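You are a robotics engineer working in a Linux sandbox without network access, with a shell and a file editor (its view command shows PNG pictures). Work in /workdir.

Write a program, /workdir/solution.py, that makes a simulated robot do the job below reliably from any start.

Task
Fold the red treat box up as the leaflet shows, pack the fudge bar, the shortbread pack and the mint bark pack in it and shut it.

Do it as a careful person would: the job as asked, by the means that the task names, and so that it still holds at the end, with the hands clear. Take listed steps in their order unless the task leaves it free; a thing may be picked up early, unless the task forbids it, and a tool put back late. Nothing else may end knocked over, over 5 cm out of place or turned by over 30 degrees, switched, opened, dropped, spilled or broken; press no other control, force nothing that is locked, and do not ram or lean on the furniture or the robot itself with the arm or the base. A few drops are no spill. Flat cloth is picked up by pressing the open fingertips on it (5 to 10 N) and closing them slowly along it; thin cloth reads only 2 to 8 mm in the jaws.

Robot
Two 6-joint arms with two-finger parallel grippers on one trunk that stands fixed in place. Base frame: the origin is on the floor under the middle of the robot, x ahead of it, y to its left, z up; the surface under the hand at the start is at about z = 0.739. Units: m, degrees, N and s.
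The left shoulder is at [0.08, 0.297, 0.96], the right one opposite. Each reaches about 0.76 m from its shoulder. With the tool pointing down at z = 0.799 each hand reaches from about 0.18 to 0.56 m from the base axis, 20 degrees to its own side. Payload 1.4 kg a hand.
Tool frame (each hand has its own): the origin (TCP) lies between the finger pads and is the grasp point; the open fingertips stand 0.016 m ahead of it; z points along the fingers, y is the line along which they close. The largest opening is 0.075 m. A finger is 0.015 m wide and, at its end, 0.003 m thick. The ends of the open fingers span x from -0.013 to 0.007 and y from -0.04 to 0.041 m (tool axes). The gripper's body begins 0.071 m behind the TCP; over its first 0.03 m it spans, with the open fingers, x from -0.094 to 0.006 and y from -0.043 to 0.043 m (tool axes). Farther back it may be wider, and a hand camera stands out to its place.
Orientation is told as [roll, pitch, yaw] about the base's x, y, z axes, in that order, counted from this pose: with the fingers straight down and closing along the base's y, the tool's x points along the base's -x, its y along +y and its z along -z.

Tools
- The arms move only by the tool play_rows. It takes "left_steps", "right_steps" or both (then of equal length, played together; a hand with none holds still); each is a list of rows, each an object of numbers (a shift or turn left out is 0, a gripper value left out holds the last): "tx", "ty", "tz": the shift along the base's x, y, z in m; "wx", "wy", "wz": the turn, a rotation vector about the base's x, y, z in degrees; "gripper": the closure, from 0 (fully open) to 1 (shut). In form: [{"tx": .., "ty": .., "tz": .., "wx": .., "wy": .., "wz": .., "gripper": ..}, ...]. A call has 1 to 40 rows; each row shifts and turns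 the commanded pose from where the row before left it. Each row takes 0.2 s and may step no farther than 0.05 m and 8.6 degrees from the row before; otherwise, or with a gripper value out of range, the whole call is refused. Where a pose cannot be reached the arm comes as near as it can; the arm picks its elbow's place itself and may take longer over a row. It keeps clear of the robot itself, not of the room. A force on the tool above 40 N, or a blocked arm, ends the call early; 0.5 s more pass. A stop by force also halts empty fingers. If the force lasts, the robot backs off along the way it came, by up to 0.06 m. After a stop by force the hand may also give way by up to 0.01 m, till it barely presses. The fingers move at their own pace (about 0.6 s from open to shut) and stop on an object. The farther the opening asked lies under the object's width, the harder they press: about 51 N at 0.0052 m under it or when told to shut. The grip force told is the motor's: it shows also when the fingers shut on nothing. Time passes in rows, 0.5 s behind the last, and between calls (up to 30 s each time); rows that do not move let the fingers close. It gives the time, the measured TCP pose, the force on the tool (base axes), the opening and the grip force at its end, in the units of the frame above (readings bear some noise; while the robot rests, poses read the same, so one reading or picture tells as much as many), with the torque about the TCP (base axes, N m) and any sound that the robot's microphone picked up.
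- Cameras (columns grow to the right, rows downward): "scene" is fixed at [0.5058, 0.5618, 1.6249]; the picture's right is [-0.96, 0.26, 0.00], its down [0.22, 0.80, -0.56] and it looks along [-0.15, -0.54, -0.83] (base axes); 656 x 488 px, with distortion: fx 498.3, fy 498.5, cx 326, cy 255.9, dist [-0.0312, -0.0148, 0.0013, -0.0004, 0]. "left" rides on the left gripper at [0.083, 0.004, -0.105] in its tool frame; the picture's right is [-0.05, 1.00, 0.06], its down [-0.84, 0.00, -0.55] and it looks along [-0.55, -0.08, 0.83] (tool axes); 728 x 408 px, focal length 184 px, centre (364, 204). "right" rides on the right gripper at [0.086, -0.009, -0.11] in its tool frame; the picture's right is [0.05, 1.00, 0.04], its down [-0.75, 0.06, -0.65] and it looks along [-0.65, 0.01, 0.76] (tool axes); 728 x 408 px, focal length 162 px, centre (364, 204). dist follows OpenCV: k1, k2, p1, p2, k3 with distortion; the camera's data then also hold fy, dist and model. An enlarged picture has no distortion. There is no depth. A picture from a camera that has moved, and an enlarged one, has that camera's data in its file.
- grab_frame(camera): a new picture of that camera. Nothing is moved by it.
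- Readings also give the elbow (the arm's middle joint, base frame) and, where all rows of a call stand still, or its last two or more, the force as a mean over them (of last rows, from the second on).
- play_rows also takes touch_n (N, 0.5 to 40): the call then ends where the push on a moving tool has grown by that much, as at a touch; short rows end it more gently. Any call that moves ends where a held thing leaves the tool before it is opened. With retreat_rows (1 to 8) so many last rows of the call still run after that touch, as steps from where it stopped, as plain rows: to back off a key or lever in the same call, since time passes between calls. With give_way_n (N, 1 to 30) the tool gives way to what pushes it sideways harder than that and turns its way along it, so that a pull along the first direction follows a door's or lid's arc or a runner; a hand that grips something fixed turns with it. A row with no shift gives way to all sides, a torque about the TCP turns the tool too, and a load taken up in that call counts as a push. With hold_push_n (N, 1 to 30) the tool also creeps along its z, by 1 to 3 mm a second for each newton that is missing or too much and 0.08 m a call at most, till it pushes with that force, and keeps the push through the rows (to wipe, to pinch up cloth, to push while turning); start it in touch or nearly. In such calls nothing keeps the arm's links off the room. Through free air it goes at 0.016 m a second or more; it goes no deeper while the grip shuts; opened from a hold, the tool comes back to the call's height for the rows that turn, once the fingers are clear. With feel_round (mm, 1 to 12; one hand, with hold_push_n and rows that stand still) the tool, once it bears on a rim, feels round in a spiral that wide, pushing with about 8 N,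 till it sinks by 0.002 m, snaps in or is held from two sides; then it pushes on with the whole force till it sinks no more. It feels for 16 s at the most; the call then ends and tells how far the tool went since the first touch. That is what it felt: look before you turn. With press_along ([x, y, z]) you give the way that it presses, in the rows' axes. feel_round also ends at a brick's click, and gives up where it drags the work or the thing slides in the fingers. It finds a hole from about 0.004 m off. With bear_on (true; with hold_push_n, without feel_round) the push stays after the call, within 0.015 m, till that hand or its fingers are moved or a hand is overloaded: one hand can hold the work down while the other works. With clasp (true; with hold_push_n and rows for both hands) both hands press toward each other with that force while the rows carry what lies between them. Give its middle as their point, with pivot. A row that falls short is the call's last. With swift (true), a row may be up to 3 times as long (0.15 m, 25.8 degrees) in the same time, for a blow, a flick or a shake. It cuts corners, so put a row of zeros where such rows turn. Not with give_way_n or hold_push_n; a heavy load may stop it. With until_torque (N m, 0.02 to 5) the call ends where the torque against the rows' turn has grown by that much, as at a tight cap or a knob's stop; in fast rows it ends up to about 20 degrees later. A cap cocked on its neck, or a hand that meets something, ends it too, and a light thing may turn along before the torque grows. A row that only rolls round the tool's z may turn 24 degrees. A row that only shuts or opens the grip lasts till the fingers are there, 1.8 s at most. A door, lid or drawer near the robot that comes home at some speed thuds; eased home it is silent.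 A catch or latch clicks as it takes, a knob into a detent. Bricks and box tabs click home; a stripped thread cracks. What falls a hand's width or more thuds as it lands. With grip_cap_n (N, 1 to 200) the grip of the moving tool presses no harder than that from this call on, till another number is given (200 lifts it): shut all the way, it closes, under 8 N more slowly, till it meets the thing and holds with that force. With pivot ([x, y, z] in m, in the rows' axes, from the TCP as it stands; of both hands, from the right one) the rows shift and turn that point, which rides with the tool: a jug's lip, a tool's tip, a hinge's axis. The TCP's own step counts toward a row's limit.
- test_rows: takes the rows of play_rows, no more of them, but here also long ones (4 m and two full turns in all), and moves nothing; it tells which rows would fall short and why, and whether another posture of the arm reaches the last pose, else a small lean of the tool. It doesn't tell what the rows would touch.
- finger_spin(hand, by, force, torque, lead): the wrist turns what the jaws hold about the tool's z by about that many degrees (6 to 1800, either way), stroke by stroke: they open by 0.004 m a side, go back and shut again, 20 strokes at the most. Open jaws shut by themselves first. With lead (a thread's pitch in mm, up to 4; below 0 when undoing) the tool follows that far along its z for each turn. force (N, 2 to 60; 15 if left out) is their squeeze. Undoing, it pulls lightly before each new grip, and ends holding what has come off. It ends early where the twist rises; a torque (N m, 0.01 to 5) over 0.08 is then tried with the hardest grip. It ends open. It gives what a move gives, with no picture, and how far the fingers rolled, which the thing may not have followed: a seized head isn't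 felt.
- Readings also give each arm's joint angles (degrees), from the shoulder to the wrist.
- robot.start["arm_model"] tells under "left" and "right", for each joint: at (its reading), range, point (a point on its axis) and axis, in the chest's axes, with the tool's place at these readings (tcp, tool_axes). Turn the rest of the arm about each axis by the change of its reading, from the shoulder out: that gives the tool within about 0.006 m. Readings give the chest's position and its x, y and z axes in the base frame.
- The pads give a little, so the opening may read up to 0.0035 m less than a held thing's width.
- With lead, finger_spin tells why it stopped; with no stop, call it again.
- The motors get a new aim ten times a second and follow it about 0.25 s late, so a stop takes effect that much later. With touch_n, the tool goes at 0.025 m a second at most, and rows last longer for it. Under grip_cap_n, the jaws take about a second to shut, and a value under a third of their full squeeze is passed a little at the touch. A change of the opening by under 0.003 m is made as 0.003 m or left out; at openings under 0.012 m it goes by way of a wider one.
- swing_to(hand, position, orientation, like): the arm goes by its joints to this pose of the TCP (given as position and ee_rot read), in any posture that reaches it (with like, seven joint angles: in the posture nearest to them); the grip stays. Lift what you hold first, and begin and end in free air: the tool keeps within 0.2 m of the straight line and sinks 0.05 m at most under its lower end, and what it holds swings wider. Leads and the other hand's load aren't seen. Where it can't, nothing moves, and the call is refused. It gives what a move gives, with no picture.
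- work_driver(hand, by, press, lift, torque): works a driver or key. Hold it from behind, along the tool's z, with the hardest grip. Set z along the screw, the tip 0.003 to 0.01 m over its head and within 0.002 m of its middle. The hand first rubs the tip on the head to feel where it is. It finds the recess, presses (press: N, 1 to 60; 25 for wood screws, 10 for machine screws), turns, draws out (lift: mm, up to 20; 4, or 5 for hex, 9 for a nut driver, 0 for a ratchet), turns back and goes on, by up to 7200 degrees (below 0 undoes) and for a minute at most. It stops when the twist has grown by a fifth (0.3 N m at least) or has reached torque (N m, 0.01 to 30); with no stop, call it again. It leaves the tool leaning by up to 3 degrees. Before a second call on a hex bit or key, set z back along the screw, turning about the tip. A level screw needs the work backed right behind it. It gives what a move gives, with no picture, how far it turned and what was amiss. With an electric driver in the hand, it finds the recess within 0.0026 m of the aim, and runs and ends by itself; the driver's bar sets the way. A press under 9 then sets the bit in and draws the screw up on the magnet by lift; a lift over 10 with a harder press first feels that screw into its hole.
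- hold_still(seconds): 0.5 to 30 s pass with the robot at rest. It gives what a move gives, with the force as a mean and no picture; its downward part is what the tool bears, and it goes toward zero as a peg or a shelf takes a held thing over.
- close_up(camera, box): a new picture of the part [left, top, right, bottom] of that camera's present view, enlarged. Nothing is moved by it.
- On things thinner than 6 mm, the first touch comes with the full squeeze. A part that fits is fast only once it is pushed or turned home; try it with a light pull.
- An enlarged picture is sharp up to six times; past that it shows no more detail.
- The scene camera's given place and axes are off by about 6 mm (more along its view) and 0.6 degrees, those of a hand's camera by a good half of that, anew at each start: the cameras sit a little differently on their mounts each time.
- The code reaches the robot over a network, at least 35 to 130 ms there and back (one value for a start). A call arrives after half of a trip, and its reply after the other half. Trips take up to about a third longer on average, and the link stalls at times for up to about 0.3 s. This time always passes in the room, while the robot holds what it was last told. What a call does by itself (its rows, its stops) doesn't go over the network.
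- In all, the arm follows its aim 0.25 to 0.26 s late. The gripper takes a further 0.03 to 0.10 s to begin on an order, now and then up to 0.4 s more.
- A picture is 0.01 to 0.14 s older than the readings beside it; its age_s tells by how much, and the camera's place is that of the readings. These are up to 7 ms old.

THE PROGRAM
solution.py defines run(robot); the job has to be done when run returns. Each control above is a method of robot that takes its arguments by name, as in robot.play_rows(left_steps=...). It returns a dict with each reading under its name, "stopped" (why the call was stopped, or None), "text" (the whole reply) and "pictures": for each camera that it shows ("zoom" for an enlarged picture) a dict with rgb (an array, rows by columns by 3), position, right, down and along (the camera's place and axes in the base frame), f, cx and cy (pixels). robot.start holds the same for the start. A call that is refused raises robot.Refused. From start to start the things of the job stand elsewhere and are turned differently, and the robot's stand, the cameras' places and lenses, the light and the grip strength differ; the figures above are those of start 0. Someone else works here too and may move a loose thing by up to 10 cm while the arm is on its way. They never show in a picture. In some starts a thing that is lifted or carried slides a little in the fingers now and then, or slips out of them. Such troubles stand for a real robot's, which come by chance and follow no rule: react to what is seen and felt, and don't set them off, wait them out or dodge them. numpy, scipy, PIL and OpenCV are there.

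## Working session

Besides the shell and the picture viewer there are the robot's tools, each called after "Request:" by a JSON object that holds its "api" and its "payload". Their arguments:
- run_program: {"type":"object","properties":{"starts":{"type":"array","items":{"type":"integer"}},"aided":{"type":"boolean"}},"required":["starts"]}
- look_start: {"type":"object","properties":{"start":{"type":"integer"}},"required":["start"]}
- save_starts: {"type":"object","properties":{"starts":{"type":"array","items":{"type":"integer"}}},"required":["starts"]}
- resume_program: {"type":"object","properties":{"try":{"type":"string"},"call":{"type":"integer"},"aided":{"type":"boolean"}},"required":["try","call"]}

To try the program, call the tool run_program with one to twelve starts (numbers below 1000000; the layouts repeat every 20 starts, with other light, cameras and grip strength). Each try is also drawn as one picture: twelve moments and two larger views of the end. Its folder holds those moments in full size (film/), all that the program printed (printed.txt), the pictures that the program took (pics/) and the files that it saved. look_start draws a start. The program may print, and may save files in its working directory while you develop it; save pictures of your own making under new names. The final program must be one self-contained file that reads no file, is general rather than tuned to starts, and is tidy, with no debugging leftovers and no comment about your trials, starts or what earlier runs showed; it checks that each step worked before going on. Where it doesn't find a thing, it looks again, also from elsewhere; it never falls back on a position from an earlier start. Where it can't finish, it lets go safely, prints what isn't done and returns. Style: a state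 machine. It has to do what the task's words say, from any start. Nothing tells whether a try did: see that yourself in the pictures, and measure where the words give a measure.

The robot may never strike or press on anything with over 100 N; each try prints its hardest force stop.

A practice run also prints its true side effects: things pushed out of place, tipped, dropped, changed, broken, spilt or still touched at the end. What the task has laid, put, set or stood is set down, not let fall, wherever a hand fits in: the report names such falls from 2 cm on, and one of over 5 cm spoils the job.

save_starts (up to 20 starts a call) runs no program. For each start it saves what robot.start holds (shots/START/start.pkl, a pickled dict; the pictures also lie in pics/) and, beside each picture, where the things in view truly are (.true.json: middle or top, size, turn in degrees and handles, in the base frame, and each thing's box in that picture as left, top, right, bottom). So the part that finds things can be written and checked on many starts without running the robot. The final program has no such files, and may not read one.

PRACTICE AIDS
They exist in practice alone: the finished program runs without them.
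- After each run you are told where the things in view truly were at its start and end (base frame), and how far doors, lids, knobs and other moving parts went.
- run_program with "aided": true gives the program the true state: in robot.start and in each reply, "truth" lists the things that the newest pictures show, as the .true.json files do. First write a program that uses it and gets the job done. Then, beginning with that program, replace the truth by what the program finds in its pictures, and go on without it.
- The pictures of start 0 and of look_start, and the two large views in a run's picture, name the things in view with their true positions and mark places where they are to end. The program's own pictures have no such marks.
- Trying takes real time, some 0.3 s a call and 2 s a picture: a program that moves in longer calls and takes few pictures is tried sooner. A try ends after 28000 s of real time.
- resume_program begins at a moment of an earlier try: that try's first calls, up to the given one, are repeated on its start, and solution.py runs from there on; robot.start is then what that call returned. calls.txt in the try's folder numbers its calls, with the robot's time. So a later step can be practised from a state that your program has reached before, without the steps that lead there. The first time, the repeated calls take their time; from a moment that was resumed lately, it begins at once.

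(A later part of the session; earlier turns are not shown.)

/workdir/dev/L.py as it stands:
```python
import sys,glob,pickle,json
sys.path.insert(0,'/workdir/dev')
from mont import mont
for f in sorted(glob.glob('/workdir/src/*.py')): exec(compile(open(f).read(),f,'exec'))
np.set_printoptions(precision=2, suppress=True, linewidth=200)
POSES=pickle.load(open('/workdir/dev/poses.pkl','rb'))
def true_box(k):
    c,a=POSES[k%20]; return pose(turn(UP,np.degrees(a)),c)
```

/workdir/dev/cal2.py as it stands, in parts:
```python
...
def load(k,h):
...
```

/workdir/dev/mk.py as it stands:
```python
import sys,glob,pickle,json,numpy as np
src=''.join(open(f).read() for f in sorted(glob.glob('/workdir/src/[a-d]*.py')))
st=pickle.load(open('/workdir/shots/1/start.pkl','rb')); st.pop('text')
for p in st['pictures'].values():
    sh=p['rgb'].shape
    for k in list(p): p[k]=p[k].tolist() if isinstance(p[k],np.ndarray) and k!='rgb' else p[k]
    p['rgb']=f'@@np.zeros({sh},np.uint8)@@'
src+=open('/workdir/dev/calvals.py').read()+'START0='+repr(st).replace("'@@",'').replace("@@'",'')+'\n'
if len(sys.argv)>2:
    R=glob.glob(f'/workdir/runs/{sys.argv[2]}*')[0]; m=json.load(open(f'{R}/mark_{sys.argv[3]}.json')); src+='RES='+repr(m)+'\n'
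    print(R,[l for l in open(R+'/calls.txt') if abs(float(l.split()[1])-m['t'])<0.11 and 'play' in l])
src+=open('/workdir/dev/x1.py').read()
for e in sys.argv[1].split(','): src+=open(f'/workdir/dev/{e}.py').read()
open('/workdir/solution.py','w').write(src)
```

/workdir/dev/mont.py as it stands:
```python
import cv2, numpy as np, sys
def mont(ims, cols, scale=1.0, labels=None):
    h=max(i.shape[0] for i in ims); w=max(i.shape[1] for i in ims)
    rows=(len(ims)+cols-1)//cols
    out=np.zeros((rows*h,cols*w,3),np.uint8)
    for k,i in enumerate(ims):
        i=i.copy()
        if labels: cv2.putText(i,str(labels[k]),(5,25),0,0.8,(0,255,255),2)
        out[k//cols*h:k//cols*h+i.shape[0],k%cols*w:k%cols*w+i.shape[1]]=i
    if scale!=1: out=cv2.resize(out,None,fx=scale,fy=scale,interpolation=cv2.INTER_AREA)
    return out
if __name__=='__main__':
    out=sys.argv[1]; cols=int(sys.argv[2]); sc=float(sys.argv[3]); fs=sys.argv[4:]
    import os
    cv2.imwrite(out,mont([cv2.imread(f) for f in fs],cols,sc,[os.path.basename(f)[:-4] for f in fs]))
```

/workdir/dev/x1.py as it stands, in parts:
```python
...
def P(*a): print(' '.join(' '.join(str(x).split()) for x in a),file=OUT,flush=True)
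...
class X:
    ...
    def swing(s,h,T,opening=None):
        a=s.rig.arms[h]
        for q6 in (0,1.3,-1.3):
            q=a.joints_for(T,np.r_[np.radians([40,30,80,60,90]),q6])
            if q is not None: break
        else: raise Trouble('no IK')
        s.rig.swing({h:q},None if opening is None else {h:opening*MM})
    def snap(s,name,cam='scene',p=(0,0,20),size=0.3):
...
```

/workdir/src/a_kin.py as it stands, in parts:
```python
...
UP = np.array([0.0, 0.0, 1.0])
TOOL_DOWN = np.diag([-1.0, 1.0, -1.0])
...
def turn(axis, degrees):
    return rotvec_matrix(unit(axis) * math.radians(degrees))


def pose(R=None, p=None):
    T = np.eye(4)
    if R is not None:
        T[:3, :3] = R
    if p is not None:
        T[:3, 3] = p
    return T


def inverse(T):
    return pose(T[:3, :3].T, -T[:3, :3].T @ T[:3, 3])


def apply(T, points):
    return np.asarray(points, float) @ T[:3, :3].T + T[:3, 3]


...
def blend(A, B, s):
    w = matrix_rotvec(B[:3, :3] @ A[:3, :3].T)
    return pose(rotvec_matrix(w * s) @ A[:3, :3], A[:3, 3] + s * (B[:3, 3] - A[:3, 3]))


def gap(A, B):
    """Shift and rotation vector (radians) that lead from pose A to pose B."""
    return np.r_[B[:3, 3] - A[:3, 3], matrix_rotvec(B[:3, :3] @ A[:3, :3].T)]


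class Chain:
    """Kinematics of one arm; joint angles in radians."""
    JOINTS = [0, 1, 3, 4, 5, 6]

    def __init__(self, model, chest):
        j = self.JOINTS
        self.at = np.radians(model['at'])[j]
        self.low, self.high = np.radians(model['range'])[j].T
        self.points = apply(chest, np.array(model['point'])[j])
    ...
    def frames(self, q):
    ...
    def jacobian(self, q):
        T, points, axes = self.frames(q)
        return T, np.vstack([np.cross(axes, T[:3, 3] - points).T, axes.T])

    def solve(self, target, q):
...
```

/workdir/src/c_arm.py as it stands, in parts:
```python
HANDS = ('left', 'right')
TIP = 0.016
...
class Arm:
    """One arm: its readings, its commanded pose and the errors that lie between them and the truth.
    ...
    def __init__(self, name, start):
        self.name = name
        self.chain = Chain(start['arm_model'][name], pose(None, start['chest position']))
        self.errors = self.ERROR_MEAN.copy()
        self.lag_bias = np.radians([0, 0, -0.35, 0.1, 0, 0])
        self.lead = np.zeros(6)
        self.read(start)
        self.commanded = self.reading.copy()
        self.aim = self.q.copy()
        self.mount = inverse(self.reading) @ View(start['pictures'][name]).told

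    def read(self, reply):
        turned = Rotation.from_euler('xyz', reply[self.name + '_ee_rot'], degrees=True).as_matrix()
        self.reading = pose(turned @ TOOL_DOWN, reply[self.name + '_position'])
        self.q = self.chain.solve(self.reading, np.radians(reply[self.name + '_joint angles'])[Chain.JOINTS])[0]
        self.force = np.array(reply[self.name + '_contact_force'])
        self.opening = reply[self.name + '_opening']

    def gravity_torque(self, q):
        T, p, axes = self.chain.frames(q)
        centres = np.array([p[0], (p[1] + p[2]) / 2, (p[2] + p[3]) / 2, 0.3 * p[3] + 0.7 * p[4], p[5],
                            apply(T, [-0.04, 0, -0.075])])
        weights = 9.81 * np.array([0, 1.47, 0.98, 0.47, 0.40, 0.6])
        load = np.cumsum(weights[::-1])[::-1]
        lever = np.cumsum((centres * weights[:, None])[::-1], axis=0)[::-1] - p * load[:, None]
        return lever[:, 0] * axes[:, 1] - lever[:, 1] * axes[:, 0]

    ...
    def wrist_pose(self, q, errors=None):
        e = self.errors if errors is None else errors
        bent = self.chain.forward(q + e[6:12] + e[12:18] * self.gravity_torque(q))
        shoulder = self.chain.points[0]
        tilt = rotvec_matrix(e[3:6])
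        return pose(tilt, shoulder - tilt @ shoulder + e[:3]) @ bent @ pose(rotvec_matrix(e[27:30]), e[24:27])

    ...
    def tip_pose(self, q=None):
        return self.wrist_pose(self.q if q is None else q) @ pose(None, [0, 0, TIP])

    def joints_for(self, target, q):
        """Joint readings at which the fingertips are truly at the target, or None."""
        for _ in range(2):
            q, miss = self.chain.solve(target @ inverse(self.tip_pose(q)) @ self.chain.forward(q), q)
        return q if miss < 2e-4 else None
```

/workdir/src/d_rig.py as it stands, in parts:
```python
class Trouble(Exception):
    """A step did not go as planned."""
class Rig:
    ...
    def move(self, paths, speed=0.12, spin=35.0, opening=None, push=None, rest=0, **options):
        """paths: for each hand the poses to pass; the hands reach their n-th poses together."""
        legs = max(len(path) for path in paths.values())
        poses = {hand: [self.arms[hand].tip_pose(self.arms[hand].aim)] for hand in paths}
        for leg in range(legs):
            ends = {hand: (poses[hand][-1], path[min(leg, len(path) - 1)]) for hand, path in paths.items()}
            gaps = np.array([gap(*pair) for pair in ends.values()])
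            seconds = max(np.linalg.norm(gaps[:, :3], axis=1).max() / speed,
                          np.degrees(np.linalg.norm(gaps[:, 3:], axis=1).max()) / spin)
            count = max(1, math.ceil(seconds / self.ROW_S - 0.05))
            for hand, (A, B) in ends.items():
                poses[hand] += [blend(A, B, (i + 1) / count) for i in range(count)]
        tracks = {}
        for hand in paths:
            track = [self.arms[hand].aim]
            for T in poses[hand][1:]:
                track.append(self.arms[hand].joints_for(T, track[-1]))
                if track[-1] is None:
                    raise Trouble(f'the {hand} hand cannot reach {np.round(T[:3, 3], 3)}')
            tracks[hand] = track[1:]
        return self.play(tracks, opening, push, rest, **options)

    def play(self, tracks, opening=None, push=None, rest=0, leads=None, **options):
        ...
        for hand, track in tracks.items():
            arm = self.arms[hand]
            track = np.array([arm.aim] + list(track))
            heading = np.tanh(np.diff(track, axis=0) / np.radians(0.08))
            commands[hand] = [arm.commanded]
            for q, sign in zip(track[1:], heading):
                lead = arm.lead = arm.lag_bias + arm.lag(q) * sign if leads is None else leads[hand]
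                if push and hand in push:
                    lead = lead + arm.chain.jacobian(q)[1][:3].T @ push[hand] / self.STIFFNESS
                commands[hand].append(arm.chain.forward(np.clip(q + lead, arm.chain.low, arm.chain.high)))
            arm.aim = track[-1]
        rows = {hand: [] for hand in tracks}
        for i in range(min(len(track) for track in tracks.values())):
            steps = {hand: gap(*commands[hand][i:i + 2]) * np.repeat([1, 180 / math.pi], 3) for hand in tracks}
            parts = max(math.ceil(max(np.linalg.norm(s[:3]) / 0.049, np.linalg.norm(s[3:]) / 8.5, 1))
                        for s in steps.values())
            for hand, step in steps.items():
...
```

```bash
cd /workdir && cat > dev/t.py <<'E'
exec(open('/workdir/dev/L.py').read())
st=pickle.load(open('shots/1/start.pkl','rb'))
a=Arm('left',st); c=a.chain
print(np.degrees(c.at)); print(c.points*1000); print(c.axes); print(c.tool)
q0=np.radians([0,30,80,60,90,0])
T,p,ax=c.frames(q0); print(p*1000,T[:3,3]*1000)
for yaw in (0,90):
  for tilt in (-45,-30,-15,0,15,30,45,60):
    R=turn([0,1,0],-tilt)@turn(UP,yaw)@TOOL_DOWN
    o=[]
    for z in (0.74,0.80,0.9):
        ok=[r for r in np.arange(0.05,0.85,0.01) if c.solve(pose(R,[0.06+r,0.3,z])@pose(None,[0,0,-TIP]),np.r_[q0[:5],np.radians(-yaw)])[1]<1e-4]
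        o.append((round(min(ok),2),round(max(ok),2)) if ok else None)
    print(yaw,tilt,[tuple(map(float,k)) if k else k for k in o])
E
python3 dev/t.py
```

```text
[20.04 19.02 89.29 71.59 89.52 19.58]
[[  59.9  299.9  919.1]
 [  78.7  293.   960. ]
 [ 159.5  263.5 1209.6]
 [ 395.7  177.3 1189.6]
 [ 433.   163.8 1115.6]
 [ 395.8  177.  1080.3]]
[[ 0.    0.   -1.  ]
 [ 0.34  0.94  0.  ]
 [ 0.34  0.94  0.  ]
 [ 0.34  0.94  0.  ]
 [ 0.94 -0.34  0.  ]
 [ 0.    0.01  1.  ]]
[[-1.    0.01 -0.    0.35]
 [ 0.01  1.   -0.01  0.18]
 [ 0.   -0.01 -1.    0.95]
 [ 0.    0.    0.    1.  ]]
[[  59.9   299.9   919.1 ]
 [  79.93  299.86  960.  ]
 [ 211.91  299.83 1188.65]
 [ 462.65  299.79 1161.24]
 [ 514.45  299.89 1095.16]
 [ 481.63  299.84 1053.6 ]] [461.02 299.89 916.89]
0 -45 [(0.05, 0.27), (0.05, 0.24), (0.05, 0.15)]
0 -30 [(0.05, 0.35), (0.05, 0.32), (0.05, 0.24)]
0 -15 [(0.05, 0.42), (0.05, 0.41), (0.05, 0.34)]
0 0 [(0.06, 0.49), (0.05, 0.48), (0.05, 0.44)]
0 15 [(0.12, 0.55), (0.05, 0.55), (0.05, 0.52)]
0 30 [(0.2, 0.62), (0.09, 0.61), (0.05, 0.59)]
0 45 [(0.26, 0.68), (0.24, 0.68), (0.12, 0.66)]
0 60 [(0.35, 0.73), (0.31, 0.73), (0.19, 0.72)]
90 -45 [(0.05, 0.07), (0.05, 0.05), None]
90 -30 [(0.06, 0.14), (0.05, 0.11), (0.05, 0.09)]
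90 -15 [(0.1, 0.16), None, (0.05, 0.14)]
90 0 [(0.1, 0.19), None, (0.05, 0.15)]
90 15 [(0.16, 0.23), (0.16, 0.21), None]
90 30 [None, (0.2, 0.31), (0.24, 0.28)]
90 45 [(0.08, 0.08), None, (0.23, 0.33)]
90 60 [None, (0.11, 0.11), None]
```

```bash
cd /workdir && cat > dev/t.py <<'E'
exec(open('/workdir/dev/L.py').read())
np.set_printoptions(precision=4)
for k in (1,7):
 st=pickle.load(open(f'shots/{k}/start.pkl','rb'))
 for h in HANDS:
  c=Arm(h,st).chain
  T,p,ax=c.frames(np.radians([0,0,90,90,90,0])); print(h,(p*1000).round(1).tolist(),ax.round(3).tolist(),T.round(4).tolist())
print(st['arm_model']['left'])
E
python3 dev/t.py
cat > dev/e7.py <<'E'

def run(robot):
    x=X(robot); A=x.rig.arms
    H={h:pose(TOOL_DOWN,[0.36,s*0.33,0.88]) for h,s in (('left',1),('right',-1))}
    x.rig.move({h:[H[h]] for h in HANDS})
    rng=np.random.default_rng(0); D=[]
    def row(a,b): return dict(zip(('tx','ty','tz','wx','wy','wz'),(gap(a,b)*np.repeat([1,57.29578],3)).tolist()))
    def ori(s): return turn([1,0,0],-s*rng.uniform(-15,45))@turn([0,1,0],rng.uniform(-40,20))@turn(UP,-s*35+rng.uniform(-100,100))@TOOL_DOWN
    while len(D)<700:
        h,o,s=('left','right',1) if len(D)%2 else ('right','left',-1)
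        body=len(D)%7==0
        p=np.array([rng.uniform(0.25,0.5),rng.uniform(-0.1,0.1),rng.uniform(0.75,0.83)])
        To=pose(ori(-s),p) if not body else A[o].commanded
        R=ori(s)
        if body: p=np.array([0.3,rng.uniform(-0.1,0.25)*s,p[2]]); T1=pose(R,p); T2=pose(R,p-[0.25,0,0])
        else:
            p=p+[rng.uniform(-0.1,0.1),0,rng.uniform(-0.04,0.04)]; T1=pose(R,p+[0,s*0.28,0]); T2=pose(R,p)
        if any(A[k].chain.solve(T,A[k].q)[1]>1e-4 for k,T in ((o,To),(h,T1))): continue
        z={'tx':0.0}
        r=robot.test_rows(**{h+'_steps':[row(A[h].commanded,T1),z,row(T1,T2)],o+'_steps':[z,row(A[o].commanded,To),z]})
        D.append((h,o,To,T1,T2,r))
    pickle.dump(D,open('D.pkl','wb'))
    for d in D[:5]: P(d[-1])
E
python3 dev/mk.py e7
```

```text
left [[59.9, 299.9, 919.1], [79.9, 299.9, 960.0], [79.9, 299.8, 1224.0], [324.9, 299.8, 1284.0], [364.4, 299.9, 1209.9], [324.9, 299.8, 1174.7]] [[0.0, 0.0, -1.0], [0.0, 1.0, 0.0], [0.0, 1.0, 0.0], [0.0, 1.0, -0.0], [1.0, -0.0, -0.0], [0.0, -0.0, 1.0]] [[-1.0, 0.0002, -0.0001, 0.2809], [0.0002, 1.0, 0.0, 0.2999], [0.0001, 0.0, -1.0, 1.0437], [0.0, 0.0, 0.0, 1.0]]
right [[59.9, -300.1, 919.1], [79.9, -300.1, 960.0], [79.9, -300.1, 1224.0], [324.9, -300.1, 1284.0], [364.4, -300.1, 1209.9], [324.9, -300.1, 1174.7]] [[0.0, 0.0, 1.0], [-0.0, 1.0, 0.0], [-0.0, 1.0, -0.0], [-0.0, 1.0, -0.0], [-1.0, -0.0, 0.0], [-0.0, -0.0, -1.0]] [[-1.0, -0.0001, -0.0, 0.2809], [-0.0001, 1.0, -0.0, -0.3001], [0.0, -0.0, -1.0, 1.0437], [0.0, 0.0, 0.0, 1.0]]
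left [[60.0, 300.0, 918.9], [80.0, 300.0, 959.8], [80.0, 300.0, 1223.8], [325.0, 300.0, 1283.8], [364.5, 300.0, 1209.9], [325.0, 300.0, 1174.5]] [[0.0, 0.0, -1.0], [0.0, 1.0, 0.0], [0.0, 1.0, 0.0], [0.0, 1.0, 0.0], [1.0, -0.0, 0.0], [-0.0, -0.0, 1.0]] [[-1.0, 0.0001, 0.0001, 0.281], [0.0001, 1.0, 0.0001, 0.3], [-0.0001, 0.0001, -1.0, 1.0435], [0.0, 0.0, 0.0, 1.0]]
right [[60.0, -300.0, 918.9], [80.0, -300.0, 959.8], [80.0, -300.0, 1223.8], [325.0, -299.9, 1283.8], [364.5, -299.9, 1209.9], [325.0, -300.0, 1174.5]] [[0.0, 0.0, 1.0], [-0.0, 1.0, 0.0], [-0.0, 1.0, 0.0], [-0.0, 1.0, 0.0], [-1.0, -0.0, -0.0], [0.0, -0.0, -1.0]] [[-1.0, -0.0001, 0.0002, 0.281], [-0.0001, 1.0, -0.0001, -0.3], [-0.0002, -0.0001, -1.0, 1.0435], [0.0, 0.0, 0.0, 1.0]]
{'at': [44.72, 17.78, 0.0, 91.39, 70.36, 89.33, 43.99], 'range': [[-148.0, 173.0], [-88.0, 118.0], [0.0, 0.0], [2.0, 175.0], [-88.0, 88.0], [2.0, 178.0], [-118.0, 118.0]], 'point': [[0.06, 0.3, -0.0409], [0.0742, 0.2859, 0.0], [0.0742, 0.2859, 0.0], [0.1315, 0.2292, 0.2514], [0.3099, 0.0525, 0.2276], [0.3384, 0.0243, 0.154], [0.3103, 0.0516, 0.1183]], 'axis': [[0.0, 0.0, -1.0], [0.7037, 0.7105, 0.0], [0.0, 0.0, 0.0], [0.7037, 0.7105, 0.0], [0.7037, 0.7105, 0.0], [0.7105, -0.7037, 0.0083], [0.0023, 0.0141, 0.9999]], 'slides': [False, False, False, False, False, False, False], 'tcp': [0.266, 0.0503, -0.0126], 'tool_axes': [[-0.9999, 0.0129, 0.0021], [0.0129, 0.9998, -0.0141], [-0.0023, -0.0141, -0.9999]]}
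```

Request:
{"api": "run_program", "payload": {"starts": [1], "aided": true}}

```text
start 1: the program ran to its end; ended at 94 s after 701 calls; force stops 0; side effects: none; picture: runs/012_start1/film.png
truly, at the start (base frame, m): red treat box middle [0.365, 0.037, 0.74], turned -179.0 degrees; fudge bar middle [0.206, 0.441, 0.749], turned -117.0 degrees; red treat box inside top [0.365, 0.035, 0.742], turned -179.0 degrees; shortbread pack middle [0.525, 0.138, 0.748], turned -92.0 degrees; mint bark pack middle [0.586, -0.322, 0.748], turned 9.0 degrees; red treat box wall top middle [0.363, 0.181, 0.74], turned to -0.0 degrees (shut 90.0, open 0.0); red treat box front wall middle [0.363, 0.153, 0.74], turned to -0.0 degrees (shut 90.0, open 0.0); red treat box inner wall middle [0.362, 0.208, 0.74], turned to 0.0 degrees (shut 90.0, open 0.0); red treat box right front ear middle [0.252, 0.153, 0.74], turned to -0.0 degrees (shut 90.0, open 0.0); red treat box left front ear middle [0.474, 0.156, 0.74], turned to -0.0 degrees (shut 90.0, open 0.0); red treat box right back ear middle [0.255, -0.081, 0.74], turned to 0.0 degrees (shut 90.0, open 0.0); red treat box right side middle [0.253, 0.035, 0.74], turned to 0.0 degrees (shut 90.0, open 0.0); red treat box back wall middle [0.366, -0.08, 0.74], turned to -0.0 degrees (shut 90.0, open 0.0); red treat box left side middle [0.476, 0.038, 0.74], turned to 0.0 degrees (shut 90.0, open 0.0); red treat box right lid wing middle [0.267, -0.195, 0.74], turned to 0.0 degrees (shut 90.0, open 0.0); red treat box lid middle [0.368, -0.191, 0.74], turned to 0.0 degrees (shut 90.0, open 0.0)
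truly, at the end (base frame, m): red treat box middle [0.365, 0.037, 0.74], turned -179.0 degrees; red treat box inside top [0.365, 0.035, 0.742], turned -179.0 degrees; shortbread pack middle [0.525, 0.138, 0.748], turned -92.0 degrees; mint bark pack middle [0.586, -0.322, 0.748], turned 9.0 degrees; red treat box lid flap middle [0.369, -0.297, 0.74], turned to 0.0 degrees (shut 90.0, open 0.0); red treat box inner wall middle [0.362, 0.208, 0.74], turned to 0.0 degrees (shut 90.0, open 0.0); red treat box lid middle [0.368, -0.191, 0.74], turned to 0.0 degrees (shut 90.0, open 0.0); red treat box wall top middle [0.363, 0.181, 0.74], turned to -0.0 degrees (shut 90.0, open 0.0); red treat box right lid wing middle [0.267, -0.195, 0.74], turned to 0.0 degrees (shut 90.0, open 0.0); red treat box left lid wing middle [0.469, -0.192, 0.74], turned to 0.0 degrees (shut 90.0, open 0.0); red treat box front wall middle [0.363, 0.153, 0.74], turned to -0.0 degrees (shut 90.0, open 0.0); red treat box left front ear middle [0.474, 0.156, 0.74], turned to -0.0 degrees (shut 90.0, open 0.0); red treat box right front ear middle [0.252, 0.153, 0.74], turned to -0.0 degrees (shut 90.0, open 0.0); red treat box back wall middle [0.366, -0.08, 0.74], turned to -0.0 degrees (shut 90.0, open 0.0); red treat box right back ear middle [0.255, -0.081, 0.74], turned to 0.0 degrees (shut 90.0, open 0.0); red treat box left back ear middle [0.477, -0.077, 0.74], turned to 0.0 degrees (shut 90.0, open 0.0)
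truly, parts that move: red treat box wall top turns from 90 (shut) to 0 (open) degrees: -0 at the start, -0 to -0 on the way, -0 at the end; red treat box front wall turns from 90 (shut) to 0 (open) degrees: -0 at the start, -0 to -0 on the way, -0 at the end; red treat box inner wall turns from 90 (shut) to 0 (open) degrees: 0 at the start, 0 to 0 on the way, 0 at the end; red treat box right front ear turns from 90 (shut) to 0 (open) degrees: -0 at the start, -0 to -0 on the way, -0 at the end; red treat box left front ear turns from 90 (shut) to 0 (open) degrees: -0 at the start, -0 to -0 on the way, -0 at the end; red treat box right back ear turns from 90 (shut) to 0 (open) degrees: 0 at the start, 0 to 0 on the way, 0 at the end; red treat box right side turns from 90 (shut) to 0 (open) degrees: 0 at the start, 0 to 0 on the way, 0 at the end; red treat box back wall turns from 90 (shut) to 0 (open) degrees: -0 at the start, -0 to -0 on the way, -0 at the end
```

```bash
cd /workdir && cut -c1-700 runs/012_start1/out.txt
```

```text
{'stopped': None, 'text': "right hand would fall short: row 3 (row 3: the arm would meet the robot's body; short by 0.203 m and 0.0 degrees; no clear posture reaches the last pose from here)", 'right hand would fall short': "row 3 (row 3: the arm would meet the robot's body; short by 0.203 m and 0.0 degrees; no clear posture reaches the last pose from here)", 'truth': [{'name': 'red treat box', 'centre': [0.365, 0.037, 0.74], 'size': [0.173, 0.183, 0.003], 'yaw': -179.0, 'tilt': 0, 'foot_top_z': [0.739, 0.742]}, {'name': 'fudge bar', 'centre': [0.206, 0.441, 0.749], 'size': [0.095, 0.038, 0.02], 'yaw': -117.0, 'tilt': 0, 'foot_top_z': [0.739, 0.759]}, {'name': 'red treat box inside', 'top': 
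{'stopped': None, 'text': 'left hand would fall short: row 3 (row 3: joint 4 at its end (1 is at the shoulder); short by 0.125 m and 0.0 degrees; no clear posture reaches the last pose from here; it does with the tool turned by [-5.0, -29.0, -6.0] degrees about the base axes)', 'left hand would fall short': 'row 3 (row 3: joint 4 at its end (1 is at the shoulder); short by 0.125 m and 0.0 degrees; no clear posture reaches the last pose from here; it does with the tool turned by [-5.0, -29.0, -6.0] degrees about the base axes)', 'truth': [{'name': 'red treat box', 'centre': [0.365, 0.037, 0.74], 'size': [0.173, 0.183, 0.003], 'yaw': -179.0, 'tilt': 0, 'foot_top_z': [0.739, 0.742]}, {'name': '
{'stopped': None, 'text': 'right hand would fall short: row 3 (row 3: the arm would meet the other arm; short by 0.212 m and 0.0 degrees; another posture of the arm reaches the last pose)', 'right hand would fall short': 'row 3 (row 3: the arm would meet the other arm; short by 0.212 m and 0.0 degrees; another posture of the arm reaches the last pose)', 'truth': [{'name': 'red treat box', 'centre': [0.365, 0.037, 0.74], 'size': [0.173, 0.183, 0.003], 'yaw': -179.0, 'tilt': 0, 'foot_top_z': [0.739, 0.742]}, {'name': 'fudge bar', 'centre': [0.206, 0.441, 0.749], 'size': [0.095, 0.038, 0.02], 'yaw': -117.0, 'tilt': 0, 'foot_top_z': [0.739, 0.759]}, {'name': 'red treat box inside', 'top': [0.365
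{'stopped': None, 'text': 'left hand would fall short: row 3 (row 3: the arm would meet the other arm; short by 0.144 m and 0.0 degrees; another posture of the arm reaches the last pose)', 'left hand would fall short': 'row 3 (row 3: the arm would meet the other arm; short by 0.144 m and 0.0 degrees; another posture of the arm reaches the last pose)', 'truth': [{'name': 'red treat box', 'centre': [0.365, 0.037, 0.74], 'size': [0.173, 0.183, 0.003], 'yaw': -179.0, 'tilt': 0, 'foot_top_z': [0.739, 0.742]}, {'name': 'fudge bar', 'centre': [0.206, 0.441, 0.749], 'size': [0.095, 0.038, 0.02], 'yaw': -117.0, 'tilt': 0, 'foot_top_z': [0.739, 0.759]}, {'name': 'red treat box inside', 'top': [0.365, 
{'stopped': None, 'text': 'right hand would fall short: row 3 (row 3: the arm would meet the other arm; short by 0.016 m and 0.0 degrees; another posture of the arm reaches the last pose)', 'right hand would fall short': 'row 3 (row 3: the arm would meet the other arm; short by 0.016 m and 0.0 degrees; another posture of the arm reaches the last pose)', 'truth': [{'name': 'red treat box', 'centre': [0.365, 0.037, 0.74], 'size': [0.173, 0.183, 0.003], 'yaw': -179.0, 'tilt': 0, 'foot_top_z': [0.739, 0.742]}, {'name': 'fudge bar', 'centre': [0.206, 0.441, 0.749], 'size': [0.095, 0.038, 0.02], 'yaw': -117.0, 'tilt': 0, 'foot_top_z': [0.739, 0.759]}, {'name': 'red treat box inside', 'top': [0.365
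```

```bash
cd /workdir && python3 - <<'E'
s=open('src/a_kin.py').read()
i=s.index('class Chain:')
s=s[:i]+'''def spin(axis, angle):
    """Rotation matrices about the x (0), y (1) or z (2) axis for an array of angles."""
    angle = np.asarray(angle, float)
    R = np.zeros(angle.shape + (3, 3))
    i, j = (axis + 1) % 3, (axis + 2) % 3
    R[..., axis, axis] = 1
    R[..., i, i] = R[..., j, j] = np.cos(angle)
    R[..., j, i] = np.sin(angle)
    R[..., i, j] = -R[..., j, i]
    return R


class Chain:
    """Closed-form kinematics of one arm. Joint angles are in radians; all methods take stacks, too."""
    JOINTS = [0, 1, 3, 4, 5, 6]
    SHOULDER = np.array([0.02, 0, 0])
    UPPER = np.array([0, 0, 0.264])
    FORE = np.array([0.245, 0, 0.06])
    NECK = np.array([0, 0, -0.074])
    WRIST = np.array([-0.044, 0, -0.1663])

    def __init__(self, model, chest):
        self.low, self.high = np.radians(model['range'])[self.JOINTS].T
        self.root = np.array(chest) + np.array(model['point'][0]) * [1, 1, 0]
        self.side = np.sign(self.root[1])

    def links(self, q):
        """Poses of the upper arm, the forearm, the neck (at the wrist) and the tool."""
        q = np.moveaxis(np.asarray(q, float), -1, 0)
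        yaw = spin(2, -self.side * q[0])
        upper = pose(yaw @ spin(1, q[1]), self.root + yaw @ self.SHOULDER)
        fore = upper @ pose(spin(1, q[2] - math.pi / 2), self.UPPER)
        neck = fore @ pose(spin(1, q[3] - math.pi / 2), self.FORE) @ pose(None, self.NECK)
        hand = spin(0, self.side * (q[4] - math.pi / 2)) @ spin(2, self.side * q[5]) @ TOOL_DOWN
        return upper, fore, neck, neck @ pose(hand, -hand @ self.WRIST)

    def forward(self, q):
        return self.links(q)[3]

    def axes(self, q):
        """The tool's pose, a point on each joint's axis and the axes."""
        upper, fore, neck, tool = self.links(q)
        across, wrist = upper[:3, 1], neck[:3, 3]
        points = np.array([self.root, upper[:3, 3], fore[:3, 3], apply(fore, self.FORE), wrist, wrist])
        return tool, points, np.array([-self.side * UP, across, across, across,
                                       self.side * neck[:3, 0], -self.side * tool[:3, 2]])

    def solve(self, tool):
        """Joint angles for a tool pose and the least room that they have to a joint's end."""
        R = tool[..., :3, :3]
        wrist = tool[..., :3, 3] + R @ self.WRIST - self.root
        azimuth = np.arctan2(wrist[..., 1], wrist[..., 0])
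        local = spin(2, -azimuth) @ R @ TOOL_DOWN
        pitch = np.arctan2(local[..., 0, 2], local[..., 2, 2])
        hand = spin(1, -pitch) @ local
        out = np.hypot(wrist[..., 0], wrist[..., 1]) - self.SHOULDER[0] - self.NECK[2] * np.sin(pitch)
        up = wrist[..., 2] - self.NECK[2] * np.cos(pitch)
        a, b, c = self.UPPER[2], np.linalg.norm(self.FORE), np.hypot(out, up)
        shoulder = np.arctan2(out, up) - np.arccos(np.clip((a * a + c * c - b * b) / (2 * a * c), -1, 1))
        elbow = np.arccos(np.clip((c * c - a * a - b * b) / (2 * a * b), -1, 1)) + math.asin(self.FORE[2] / b)
        q = np.stack([-self.side * azimuth, shoulder, elbow, pitch + math.pi - shoulder - elbow,
                      math.pi / 2 + self.side * np.arctan2(-hand[..., 1, 2], hand[..., 2, 2]),
                      self.side * np.arctan2(-hand[..., 0, 1], hand[..., 0, 0])], axis=-1)
        return q, np.minimum(np.minimum(q - self.low, self.high - q).min(axis=-1), 20 * (a + b - c))
'''
s=s.replace('''def pose(R=None, p=None):
    T = np.eye(4)
    if R is not None:
        T[:3, :3] = R
    if p is not None:
        T[:3, 3] = p
    return T
''','''def pose(R=None, p=None):
    R = np.eye(3) if R is None else R
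    p = np.zeros(3) if p is None else np.asarray(p, float)
    T = np.zeros(np.broadcast_shapes(R.shape[:-2], p.shape[:-1]) + (4, 4))
    T[..., :3, :3], T[..., :3, 3], T[..., 3, 3] = R, p, 1
    return T
''')
import shutil; shutil.copy('src/a_kin.py','dev/old_kin.py'); shutil.copy('src/c_arm.py','dev/old_arm.py')
open('src/a_kin.py','w').write(s)
s=open('src/c_arm.py').read()
s=s.replace("pose(None, start['chest position'])","start['chest position']")
s=s.replace("self.chain.solve(self.reading, np.radians(reply[self.name + '_joint angles'])[Chain.JOINTS])[0]","self.chain.solve(self.reading)[0]")
s=s.replace("self.chain.frames(q)","self.chain.axes(q)").replace("shoulder = self.chain.points[0]","shoulder = self.chain.root - 0.041 * UP")
s=s[:s.index('    def joints_for')]+'''    def joints_for(self, target):
        """Joint readings at which the fingertips are truly at the target, and their room."""
        q, room = self.chain.solve(target @ pose(None, [0, 0, -TIP]))
        for _ in range(3):
            q, room = self.chain.solve(target @ inverse(self.tip_pose(q)) @ self.chain.forward(q))
        return q, room
'''
open('src/c_arm.py','w').write(s)
s=open('src/d_rig.py').read()
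s=s.replace('''                track.append(self.arms[hand].joints_for(T, track[-1]))
                if track[-1] is None:
                    raise Trouble(f'the {hand} hand cannot reach {np.round(T[:3, 3], 3)}')
''','''                q, room = self.arms[hand].joints_for(T)
                track.append(q)
                if room < 0.01:
                    raise Trouble(f'the {hand} hand cannot reach {np.round(T[:3, 3], 3).tolist()} {np.degrees(q)}')
''')
s=s.replace("""lead = lead + arm.chain.jacobian(q)[1][:3].T @ push[hand] / self.STIFFNESS""","""tool, points, axes = arm.chain.axes(q)
                    lead = lead + np.cross(axes, apply(tool, [0, 0, TIP]) - points) @ push[hand] / self.STIFFNESS""")
open('src/d_rig.py','w').write(s)
s=open('dev/x1.py').read()
s=s.replace('''        for q6 in (0,1.3,-1.3):
            q=a.joints_for(T,np.r_[np.radians([40,30,80,60,90]),q6])
            if q is not None: break
        else: raise Trouble('no IK')
''','''        q,room=a.joints_for(T)
        if room<0: raise Trouble('no IK %s'%np.degrees(q))
''')
open('dev/x1.py','w').write(s)
E
cat > dev/t.py <<'E'
exec(open('/workdir/dev/L.py').read())
import re,collections
st=pickle.load(open('shots/1/start.pkl','rb'))
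G={};exec(open('dev/old_kin.py').read(),G)
rng=np.random.default_rng(0)
for h in HANDS:
    c=Arm(h,st).chain; o=G['Chain'](st['arm_model'][h],pose(None,st['chest position']))
    e=[];f=[]
    for i in range(200):
        q=np.radians([20,20,90,50,90,0])+rng.uniform(-1,1,6)*np.radians([40,40,40,35,60,110])
        e.append(np.abs(gap(c.forward(q),o.forward(q)))); f.append(np.abs(c.solve(c.forward(q))[0]-q).max())
    print(np.max(e,0)*1000,max(f), np.degrees(Arm(h,st).q), st[h+'_joint angles'])
D=pickle.load(open('runs/012_start1/D.pkl','rb'))
C=collections.Counter(re.sub(r'[-\d.]+ m and.*','',d[-1]['text'].replace('left','H').replace('right','H'))[:110] for d in D)
for k,v in C.most_common(14): print(v,k)
E
python3 dev/t.py
```

```text
[0.1  0.13 0.12 0.17 0.18 0.18] 2.6645352591003757e-15 [20.02 19.03 89.27 71.63 89.5  19.52] [20.0, 19.0, 0.0, 89.3, 71.6, 89.5, 19.6]
[0.09 0.07 0.1  0.11 0.1  0.14] 2.9976021664879227e-15 [44.9  18.16 80.49 80.99 90.63 44.1 ] [44.9, 18.1, 0.0, 80.5, 81.0, 90.6, 44.1]
350 H hand would fall short: row 3 (row 3: the arm would meet the other arm; short by 
151 every row is in reach
95 H hand would fall short: row 3 (row 3: the arm would meet the robot's body; short by 
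37 H hand would fall short: row 1, 2, 3 (row 1: the arm would meet the robot's body; short by 
17 H hand would fall short: row 3 (row 3: joint 4 at its end (1 is at the shoulder); short by 
13 H hand would fall short: row 3 (row 3: the arm can't take that pose from this posture; short by 
11 H hand would fall short: row 2, 3 (row 2: the arm would meet the robot's body; short by 
9 H hand would fall short: row 3 (row 3: the arm would meet the other arm; short by 
H hand would fall short: ro
9 H hand would fall short: row 2, 3 (row 2: the arm would meet the robot's body; short by 
H hand would fall sho
3 H hand would fall short: row 3 (row 3: joint 3 at its end (1 is at the shoulder); short by 
2 H hand would fall short: row 1, 2, 3 (row 1: the arm would meet the robot's body; short by 
H hand would fall 
2 H hand would fall short: row 3 (row 3: joint 4 at its end (1 is at the shoulder); short by 
H hand would fall 
1 H hand would fall short: row 3 (row 3: joint 6 at its end (1 is at the shoulder); short by 
```

```bash
cd /workdir && cat > dev/colfit.py <<'E'
exec(open('/workdir/dev/L.py').read())
import re,collections
from scipy.optimize import least_squares
st=pickle.load(open('shots/1/start.pkl','rb'))
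CH={h:Arm(h,st).chain for h in HANDS}
D=pickle.load(open('runs/012_start1/D.pkl','rb'))
B=[];Bd=[];F=[]
for h,o,To,T1,T2,r in D:
    t=r['text']; m=re.match(h+r" hand would fall short: row 3 \(row 3: the arm would meet the (other arm|robot's body); short by ([\d.]+) m and 0.0",t)
    L=lambda k,T: np.array(CH[k].links(CH[k].solve(T)[0]))
    if m and '\n' not in t:
        d=float(m[2]); n=np.linalg.norm(gap(T1,T2)[:3])
        if d>n-0.003: continue
        T=blend(T2,T1,d/n); (B if m[1]=='other arm' else Bd).append((L(h,T),L(o,To),d,h))
    elif t.startswith('every'): F.append((L(h,T2),L(o,To)))
print(len(B),len(Bd),len(F),sorted(b[2] for b in B)[100:130])
def segdist(a0,a1,b0,b1):
    u=a1-a0;v=b1-b0;w=a0-b0; dot=lambda x,y:(x*y).sum(-1)
    a,b,c,d,e=dot(u,u),dot(u,v),dot(v,v),dot(u,w),dot(v,w)
    s=np.clip((b*e-c*d)/(a*c-b*b+1e-12),0,1); t=np.clip((b*s+e)/(c+1e-12),0,1); s=np.clip((b*t-d)/(a+1e-12),0,1)
    return np.linalg.norm(w+s[...,None]*u-t[...,None]*v,axis=-1)
CAP=[('finger+',3,(0,40,10),(-30,45,-60),8),('finger-',3,(0,-40,10),(-30,-45,-60),8),
('rail a',3,(-5,-40,-80),(-5,40,-80),14),('rail b',3,(-83,-40,-80),(-83,40,-80),14),('motor6',3,(-44,0,-100),(-44,0,-166),33),
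('cam',3,(0,0,-115),(85,0,-108),15),('motor5',2,(40,0,0),(70,0,0),33),('neck',2,(60,0,40),(0,0,74),33),
('fore',1,(30,0,60),(245,0,60),33),('upper',0,(0,0,0),(0,0,264),40)]
link=np.array([c[1] for c in CAP]); p0=np.array([[*c[2],*c[3],c[4]] for c in CAP],float)
def caps(L,p):
    T=L[:,link]; f=lambda x:(T[...,:3,:3]@x[None,:,:,None])[...,0]+T[...,:3,3]*1000
    return f(p[:,:3]),f(p[:,3:6])
def dist(LA,LB,p):
    a0,a1=caps(LA,p);b0,b1=caps(LB,p)
    return segdist(a0[:,:,None],a1[:,:,None],b0[:,None],b1[:,None])-p[:,6,None]-p[None,:,6]
LA=np.array([b[0] for b in B]);LB=np.array([b[1] for b in B]);FA=np.array([b[0] for b in F]);FB=np.array([b[1] for b in F])
def res(x):
    p=x[:-1].reshape(p0.shape)
    return np.r_[(dist(LA,LB,p).min((1,2))-x[-1])/3,np.minimum(dist(FA,FB,p).min((1,2))-x[-1],0)/3,(p-p0).ravel()/8]
x=np.r_[p0.ravel(),10]; print(np.percentile(res(x)[:len(B)]*3,[5,25,50,75,95]))
x=least_squares(res,x,loss='soft_l1').x; print(np.percentile(res(x)[:len(B)]*3,[0,5,25,50,75,95,100]),x[-1], np.sort(res(x)[len(B):len(B)+len(F)]*3)[:5])
p=x[:-1].reshape(p0.shape); d=dist(LA,LB,p).reshape(len(B),-1).argmin(1); cnt=np.bincount(np.r_[d//len(CAP),d%len(CAP)],minlength=len(CAP))
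for c,r,n in zip(CAP,p,cnt): print(c[0],r.round(),n)
a0,a1=caps(np.array([b[0] for b in Bd]),p); E=np.concatenate([a0,a1],1); R=np.r_[p[:,6],p[:,6]]
k=(E[...,0]-R).argmin(1)
for e,kk in sorted(zip(E,k),key=lambda t:t[0][t[1]][1])[::2]: print(CAP[kk%len(CAP)][0],(e[kk]-[R[kk],0,0]).round(),end='; ')
pickle.dump((E,R),open('dev/body.pkl','wb'))
E
python3 dev/colfit.py
```

```text
350 94 151 [0.052, 0.052, 0.053, 0.054, 0.054, 0.054, 0.055, 0.056, 0.057, 0.057, 0.057, 0.057, 0.058, 0.058, 0.058, 0.058, 0.058, 0.058, 0.06, 0.06, 0.06, 0.06, 0.06, 0.06, 0.06, 0.061, 0.064, 0.064, 0.064, 0.064]
[-35.89 -24.37 -15.93  -9.65   0.27]
[-10.84  -5.69  -2.17   0.11   2.2    7.31  22.69] -13.536717772101813 [-8.49 -5.56 -4.52 -2.65 -2.36]
finger+ [ -0.  35.   8. -79.  70. -66.  10.] 39
finger- [ -2. -46.  27. -36. -59. -79.   9.] 28
rail a [ -6. -59. -79. -10.  39. -94.   7.] 12
rail b [-116.  -80.  -62. -130.   72. -109.  -11.] 46
motor6 [ -40.   -5. -137.  -51.   -0. -161.   33.] 56
cam [   1.    2. -123.   96.   -0. -115.   11.] 41
motor5 [ 40.   1.  10.  72.  -0. -10.  37.] 291
neck [ 71.   1.  17.  -3. -16.  64.  37.] 136
fore [ 30.  -4.  63. 265.   9.  61.  46.] 51
upper [ -0.   0.   0.   0.   0. 264.  40.] 0
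upper [  -5. -307. 1220.]; upper [  38. -292.  960.]; upper [  37. -289.  960.]; upper [  36. -288.  960.]; upper [  36. -288.  960.]; upper [  35. -287.  960.]; upper [  34. -286.  960.]; upper [  34. -286.  960.]; upper [  34. -285.  960.]; upper [  33. -285.  960.]; upper [  32. -285.  960.]; upper [  32. -284.  960.]; upper [  32. -284.  960.]; upper [  31. -284.  960.]; upper [  31. -283.  960.]; upper [  30. -283.  960.]; upper [  30. -283.  960.]; upper [  30. -283.  960.]; upper [  29. -282.  960.]; upper [  29. -282.  960.]; upper [  27. -281.  960.]; upper [  26. -281.  960.]; upper [  25. -281.  960.]; upper [ 26. 281. 960.]; upper [ 27. 281. 960.]; upper [ 28. 282. 960.]; upper [ 29. 282. 960.]; upper [ 29. 282. 960.]; upper [ 31. 283. 960.]; upper [ 31. 283. 960.]; upper [ 31. 283. 960.]; upper [ 32. 284. 960.]; upper [ 32. 284. 960.]; upper [ 32. 284. 960.]; upper [ 33. 284. 960.]; upper [ 33. 285. 960.]; upper [ 34. 285. 960.]; upper [ 36. 288. 960.]; upper [ 36. 288. 960.]; upper [ 36. 289. 960.]; upper [ 37. 289. 960.]; upper [ 38. 291. 960.]; upper [ 38. 292. 960.]; upper [ 39. 294. 960.]; upper [  -9.  300. 1219.]; upper [  12.  302. 1222.]; upper [ -26.  305. 1216.]; 
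```

```bash
cd /workdir && cat >> dev/colfit.py <<'E'
print()
p=np.array([(0,38,10,-40,48,-50,8),(0,-38,10,-40,-48,-50,8),(-5,-48,-80,-5,48,-80,10),(-85,-55,-70,-85,55,-70,12),(-44,0,-100,-44,0,-163,28),(0,0,-120,92,0,-113,11),(40,0,5,70,0,-5,31),(65,0,25,0,0,68,32),(30,0,62,250,0,60,36),(0,0,0,0,0,264,36)],float)
print(np.percentile(dist(LA,LB,p).min((1,2)),[0,5,25,50,75,95,99,100]))
a0,a1=caps(np.array([b[0] for b in Bd]),p); E=np.concatenate([a0[:,:8],a1[:,:8]],1); R=np.r_[p[:8,6],p[:8,6]]
k=(E[...,0]-R).argmin(1)
for e,kk in sorted(zip(E,k),key=lambda t:abs(t[0][t[1]][1]))[::2]: print(CAP[kk%8][0],(e[kk]-[R[kk],0,0]).round().astype(int).tolist(),end='; ')
E
sed -i 's/^x=least_squares/#&/; s/^for c,r,n in/#&/; 0,/^for e,kk/s/^for e,kk/#&/' dev/colfit.py; python3 dev/colfit.py | tail -2
```

```text
[-38.88 -21.95 -13.72  -6.02   0.97   8.16  13.67  16.56]
cam [146, 1, 894]; rail b [155, 7, 879]; rail b [163, 9, 845]; cam [124, 18, 936]; rail b [150, 22, 905]; neck [162, -27, 1024]; neck [123, 28, 1018]; rail a [171, -33, 863]; cam [156, 36, 860]; rail a [173, -37, 884]; neck [148, -45, 1051]; cam [162, 48, 871]; cam [157, -52, 948]; cam [123, 53, 924]; finger+ [164, -56, 806]; cam [75, -71, 905]; rail a [171, -72, 855]; rail b [164, 76, 840]; cam [146, -77, 924]; neck [142, 80, 999]; rail b [156, 83, 899]; finger- [162, 85, 778]; cam [136, 88, 929]; cam [96, -89, 905]; rail b [153, -95, 880]; cam [148, -98, 866]; cam [135, 103, 888]; rail b [167, -111, 851]; rail a [169, -121, 897]; rail a [175, -127, 864]; rail b [160, 129, 850]; rail b [163, 132, 867]; cam [84, 147, 916]; finger+ [164, -168, 786]; cam [154, -170, 862]; cam [145, 176, 961]; cam [150, 180, 872]; neck [156, 195, 1043]; cam [83, 215, 907]; cam [126, 225, 948]; rail b [140, 229, 899]; rail a [166, 236,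 898]; neck [121, 241, 947]; cam [161, 249, 853]; finger- [167, -261, 746]; cam [155, -285, 895]; cam [95, 312, 901]; 
```

```bash
cd /workdir && python3 - <<'E'
s=open('dev/colfit.py').read()
s=s[:s.index('def res(x)')]+'''
p0=np.array([(0,38,10,-40,48,-50,8),(-5,48,-80,0,0,0,10),(-85,55,-70,0,0,0,12),(-44,0,-100,-44,0,-163,28),(0,0,-120,92,0,-113,11),(40,0,5,70,0,-5,31),(65,0,25,0,0,68,25),(0,20,74,0,0,0,30),(30,0,62,250,0,60,30)],float)
def full(p):
    p=p.copy(); m=np.array([1,-1,1])
    for i in (1,2,7): p[i,3:6]=p[i,:3]*m
    for i in (3,4,5,6,8): p[i,[1,4]]=0
    return np.vstack([p[0]*np.r_[m,m,1],p])
link=np.array([3,3,3,3,3,3,2,2,2,1])
def res(x):
    p=x.reshape(p0.shape); d=dist(LA,LB,full(p)).min((1,2))
    return np.r_[d/np.where(d>0,1.5,3),np.minimum(dist(FA,FB,full(p)).min((1,2)),0)/3,(p-p0).ravel()/20]
best=None
for t in range(4):
    r=least_squares(res,p0.ravel()+np.random.default_rng(t).normal(0,4*(t>0),p0.size),loss='soft_l1',max_nfev=60)
    if best is None or r.cost<best.cost: best=r
p=full(best.x.reshape(p0.shape)); d=dist(LA,LB,p); print(np.percentile(d.min((1,2)),[0,5,25,50,75,95,99,100]))
d=d.reshape(len(B),-1).argmin(1); cnt=np.bincount(np.r_[d//len(p),d%len(p)],minlength=len(p))
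for r,n in zip(p,cnt): print(r.round(),n)
'''
open('dev/colfit.py','w').write(s)
E
time python3 dev/colfit.py | tail -11
```

```text
[-18.42  -7.09  -3.8   -1.08   0.58   3.87   7.37  10.87]
[  9. -51.  10. -51. -50. -59.   2.] 10
[  9.  51.  10. -51.  50. -59.   2.] 13
[  5.  62. -83.   5. -62. -83.   1.] 10
[-96.  70. -76. -96. -70. -76.   2.] 83
[ -46.    0. -157.  -45.    0. -168.   31.] 50
[  -8.    0. -118.  102.    0. -124.    5.] 53
[27.  0. 14. 73.  0. -4. 32.] 312
[72.  0. 22. -3.  0. 62. 31.] 102
[ 9.  0. 62.  9. -0. 62. 48.] 61
[ 30.   0.  61. 250.   0.  55.  32.] 6
real	1m23.136s
user	1m28.029s
sys	0m14.657s
```

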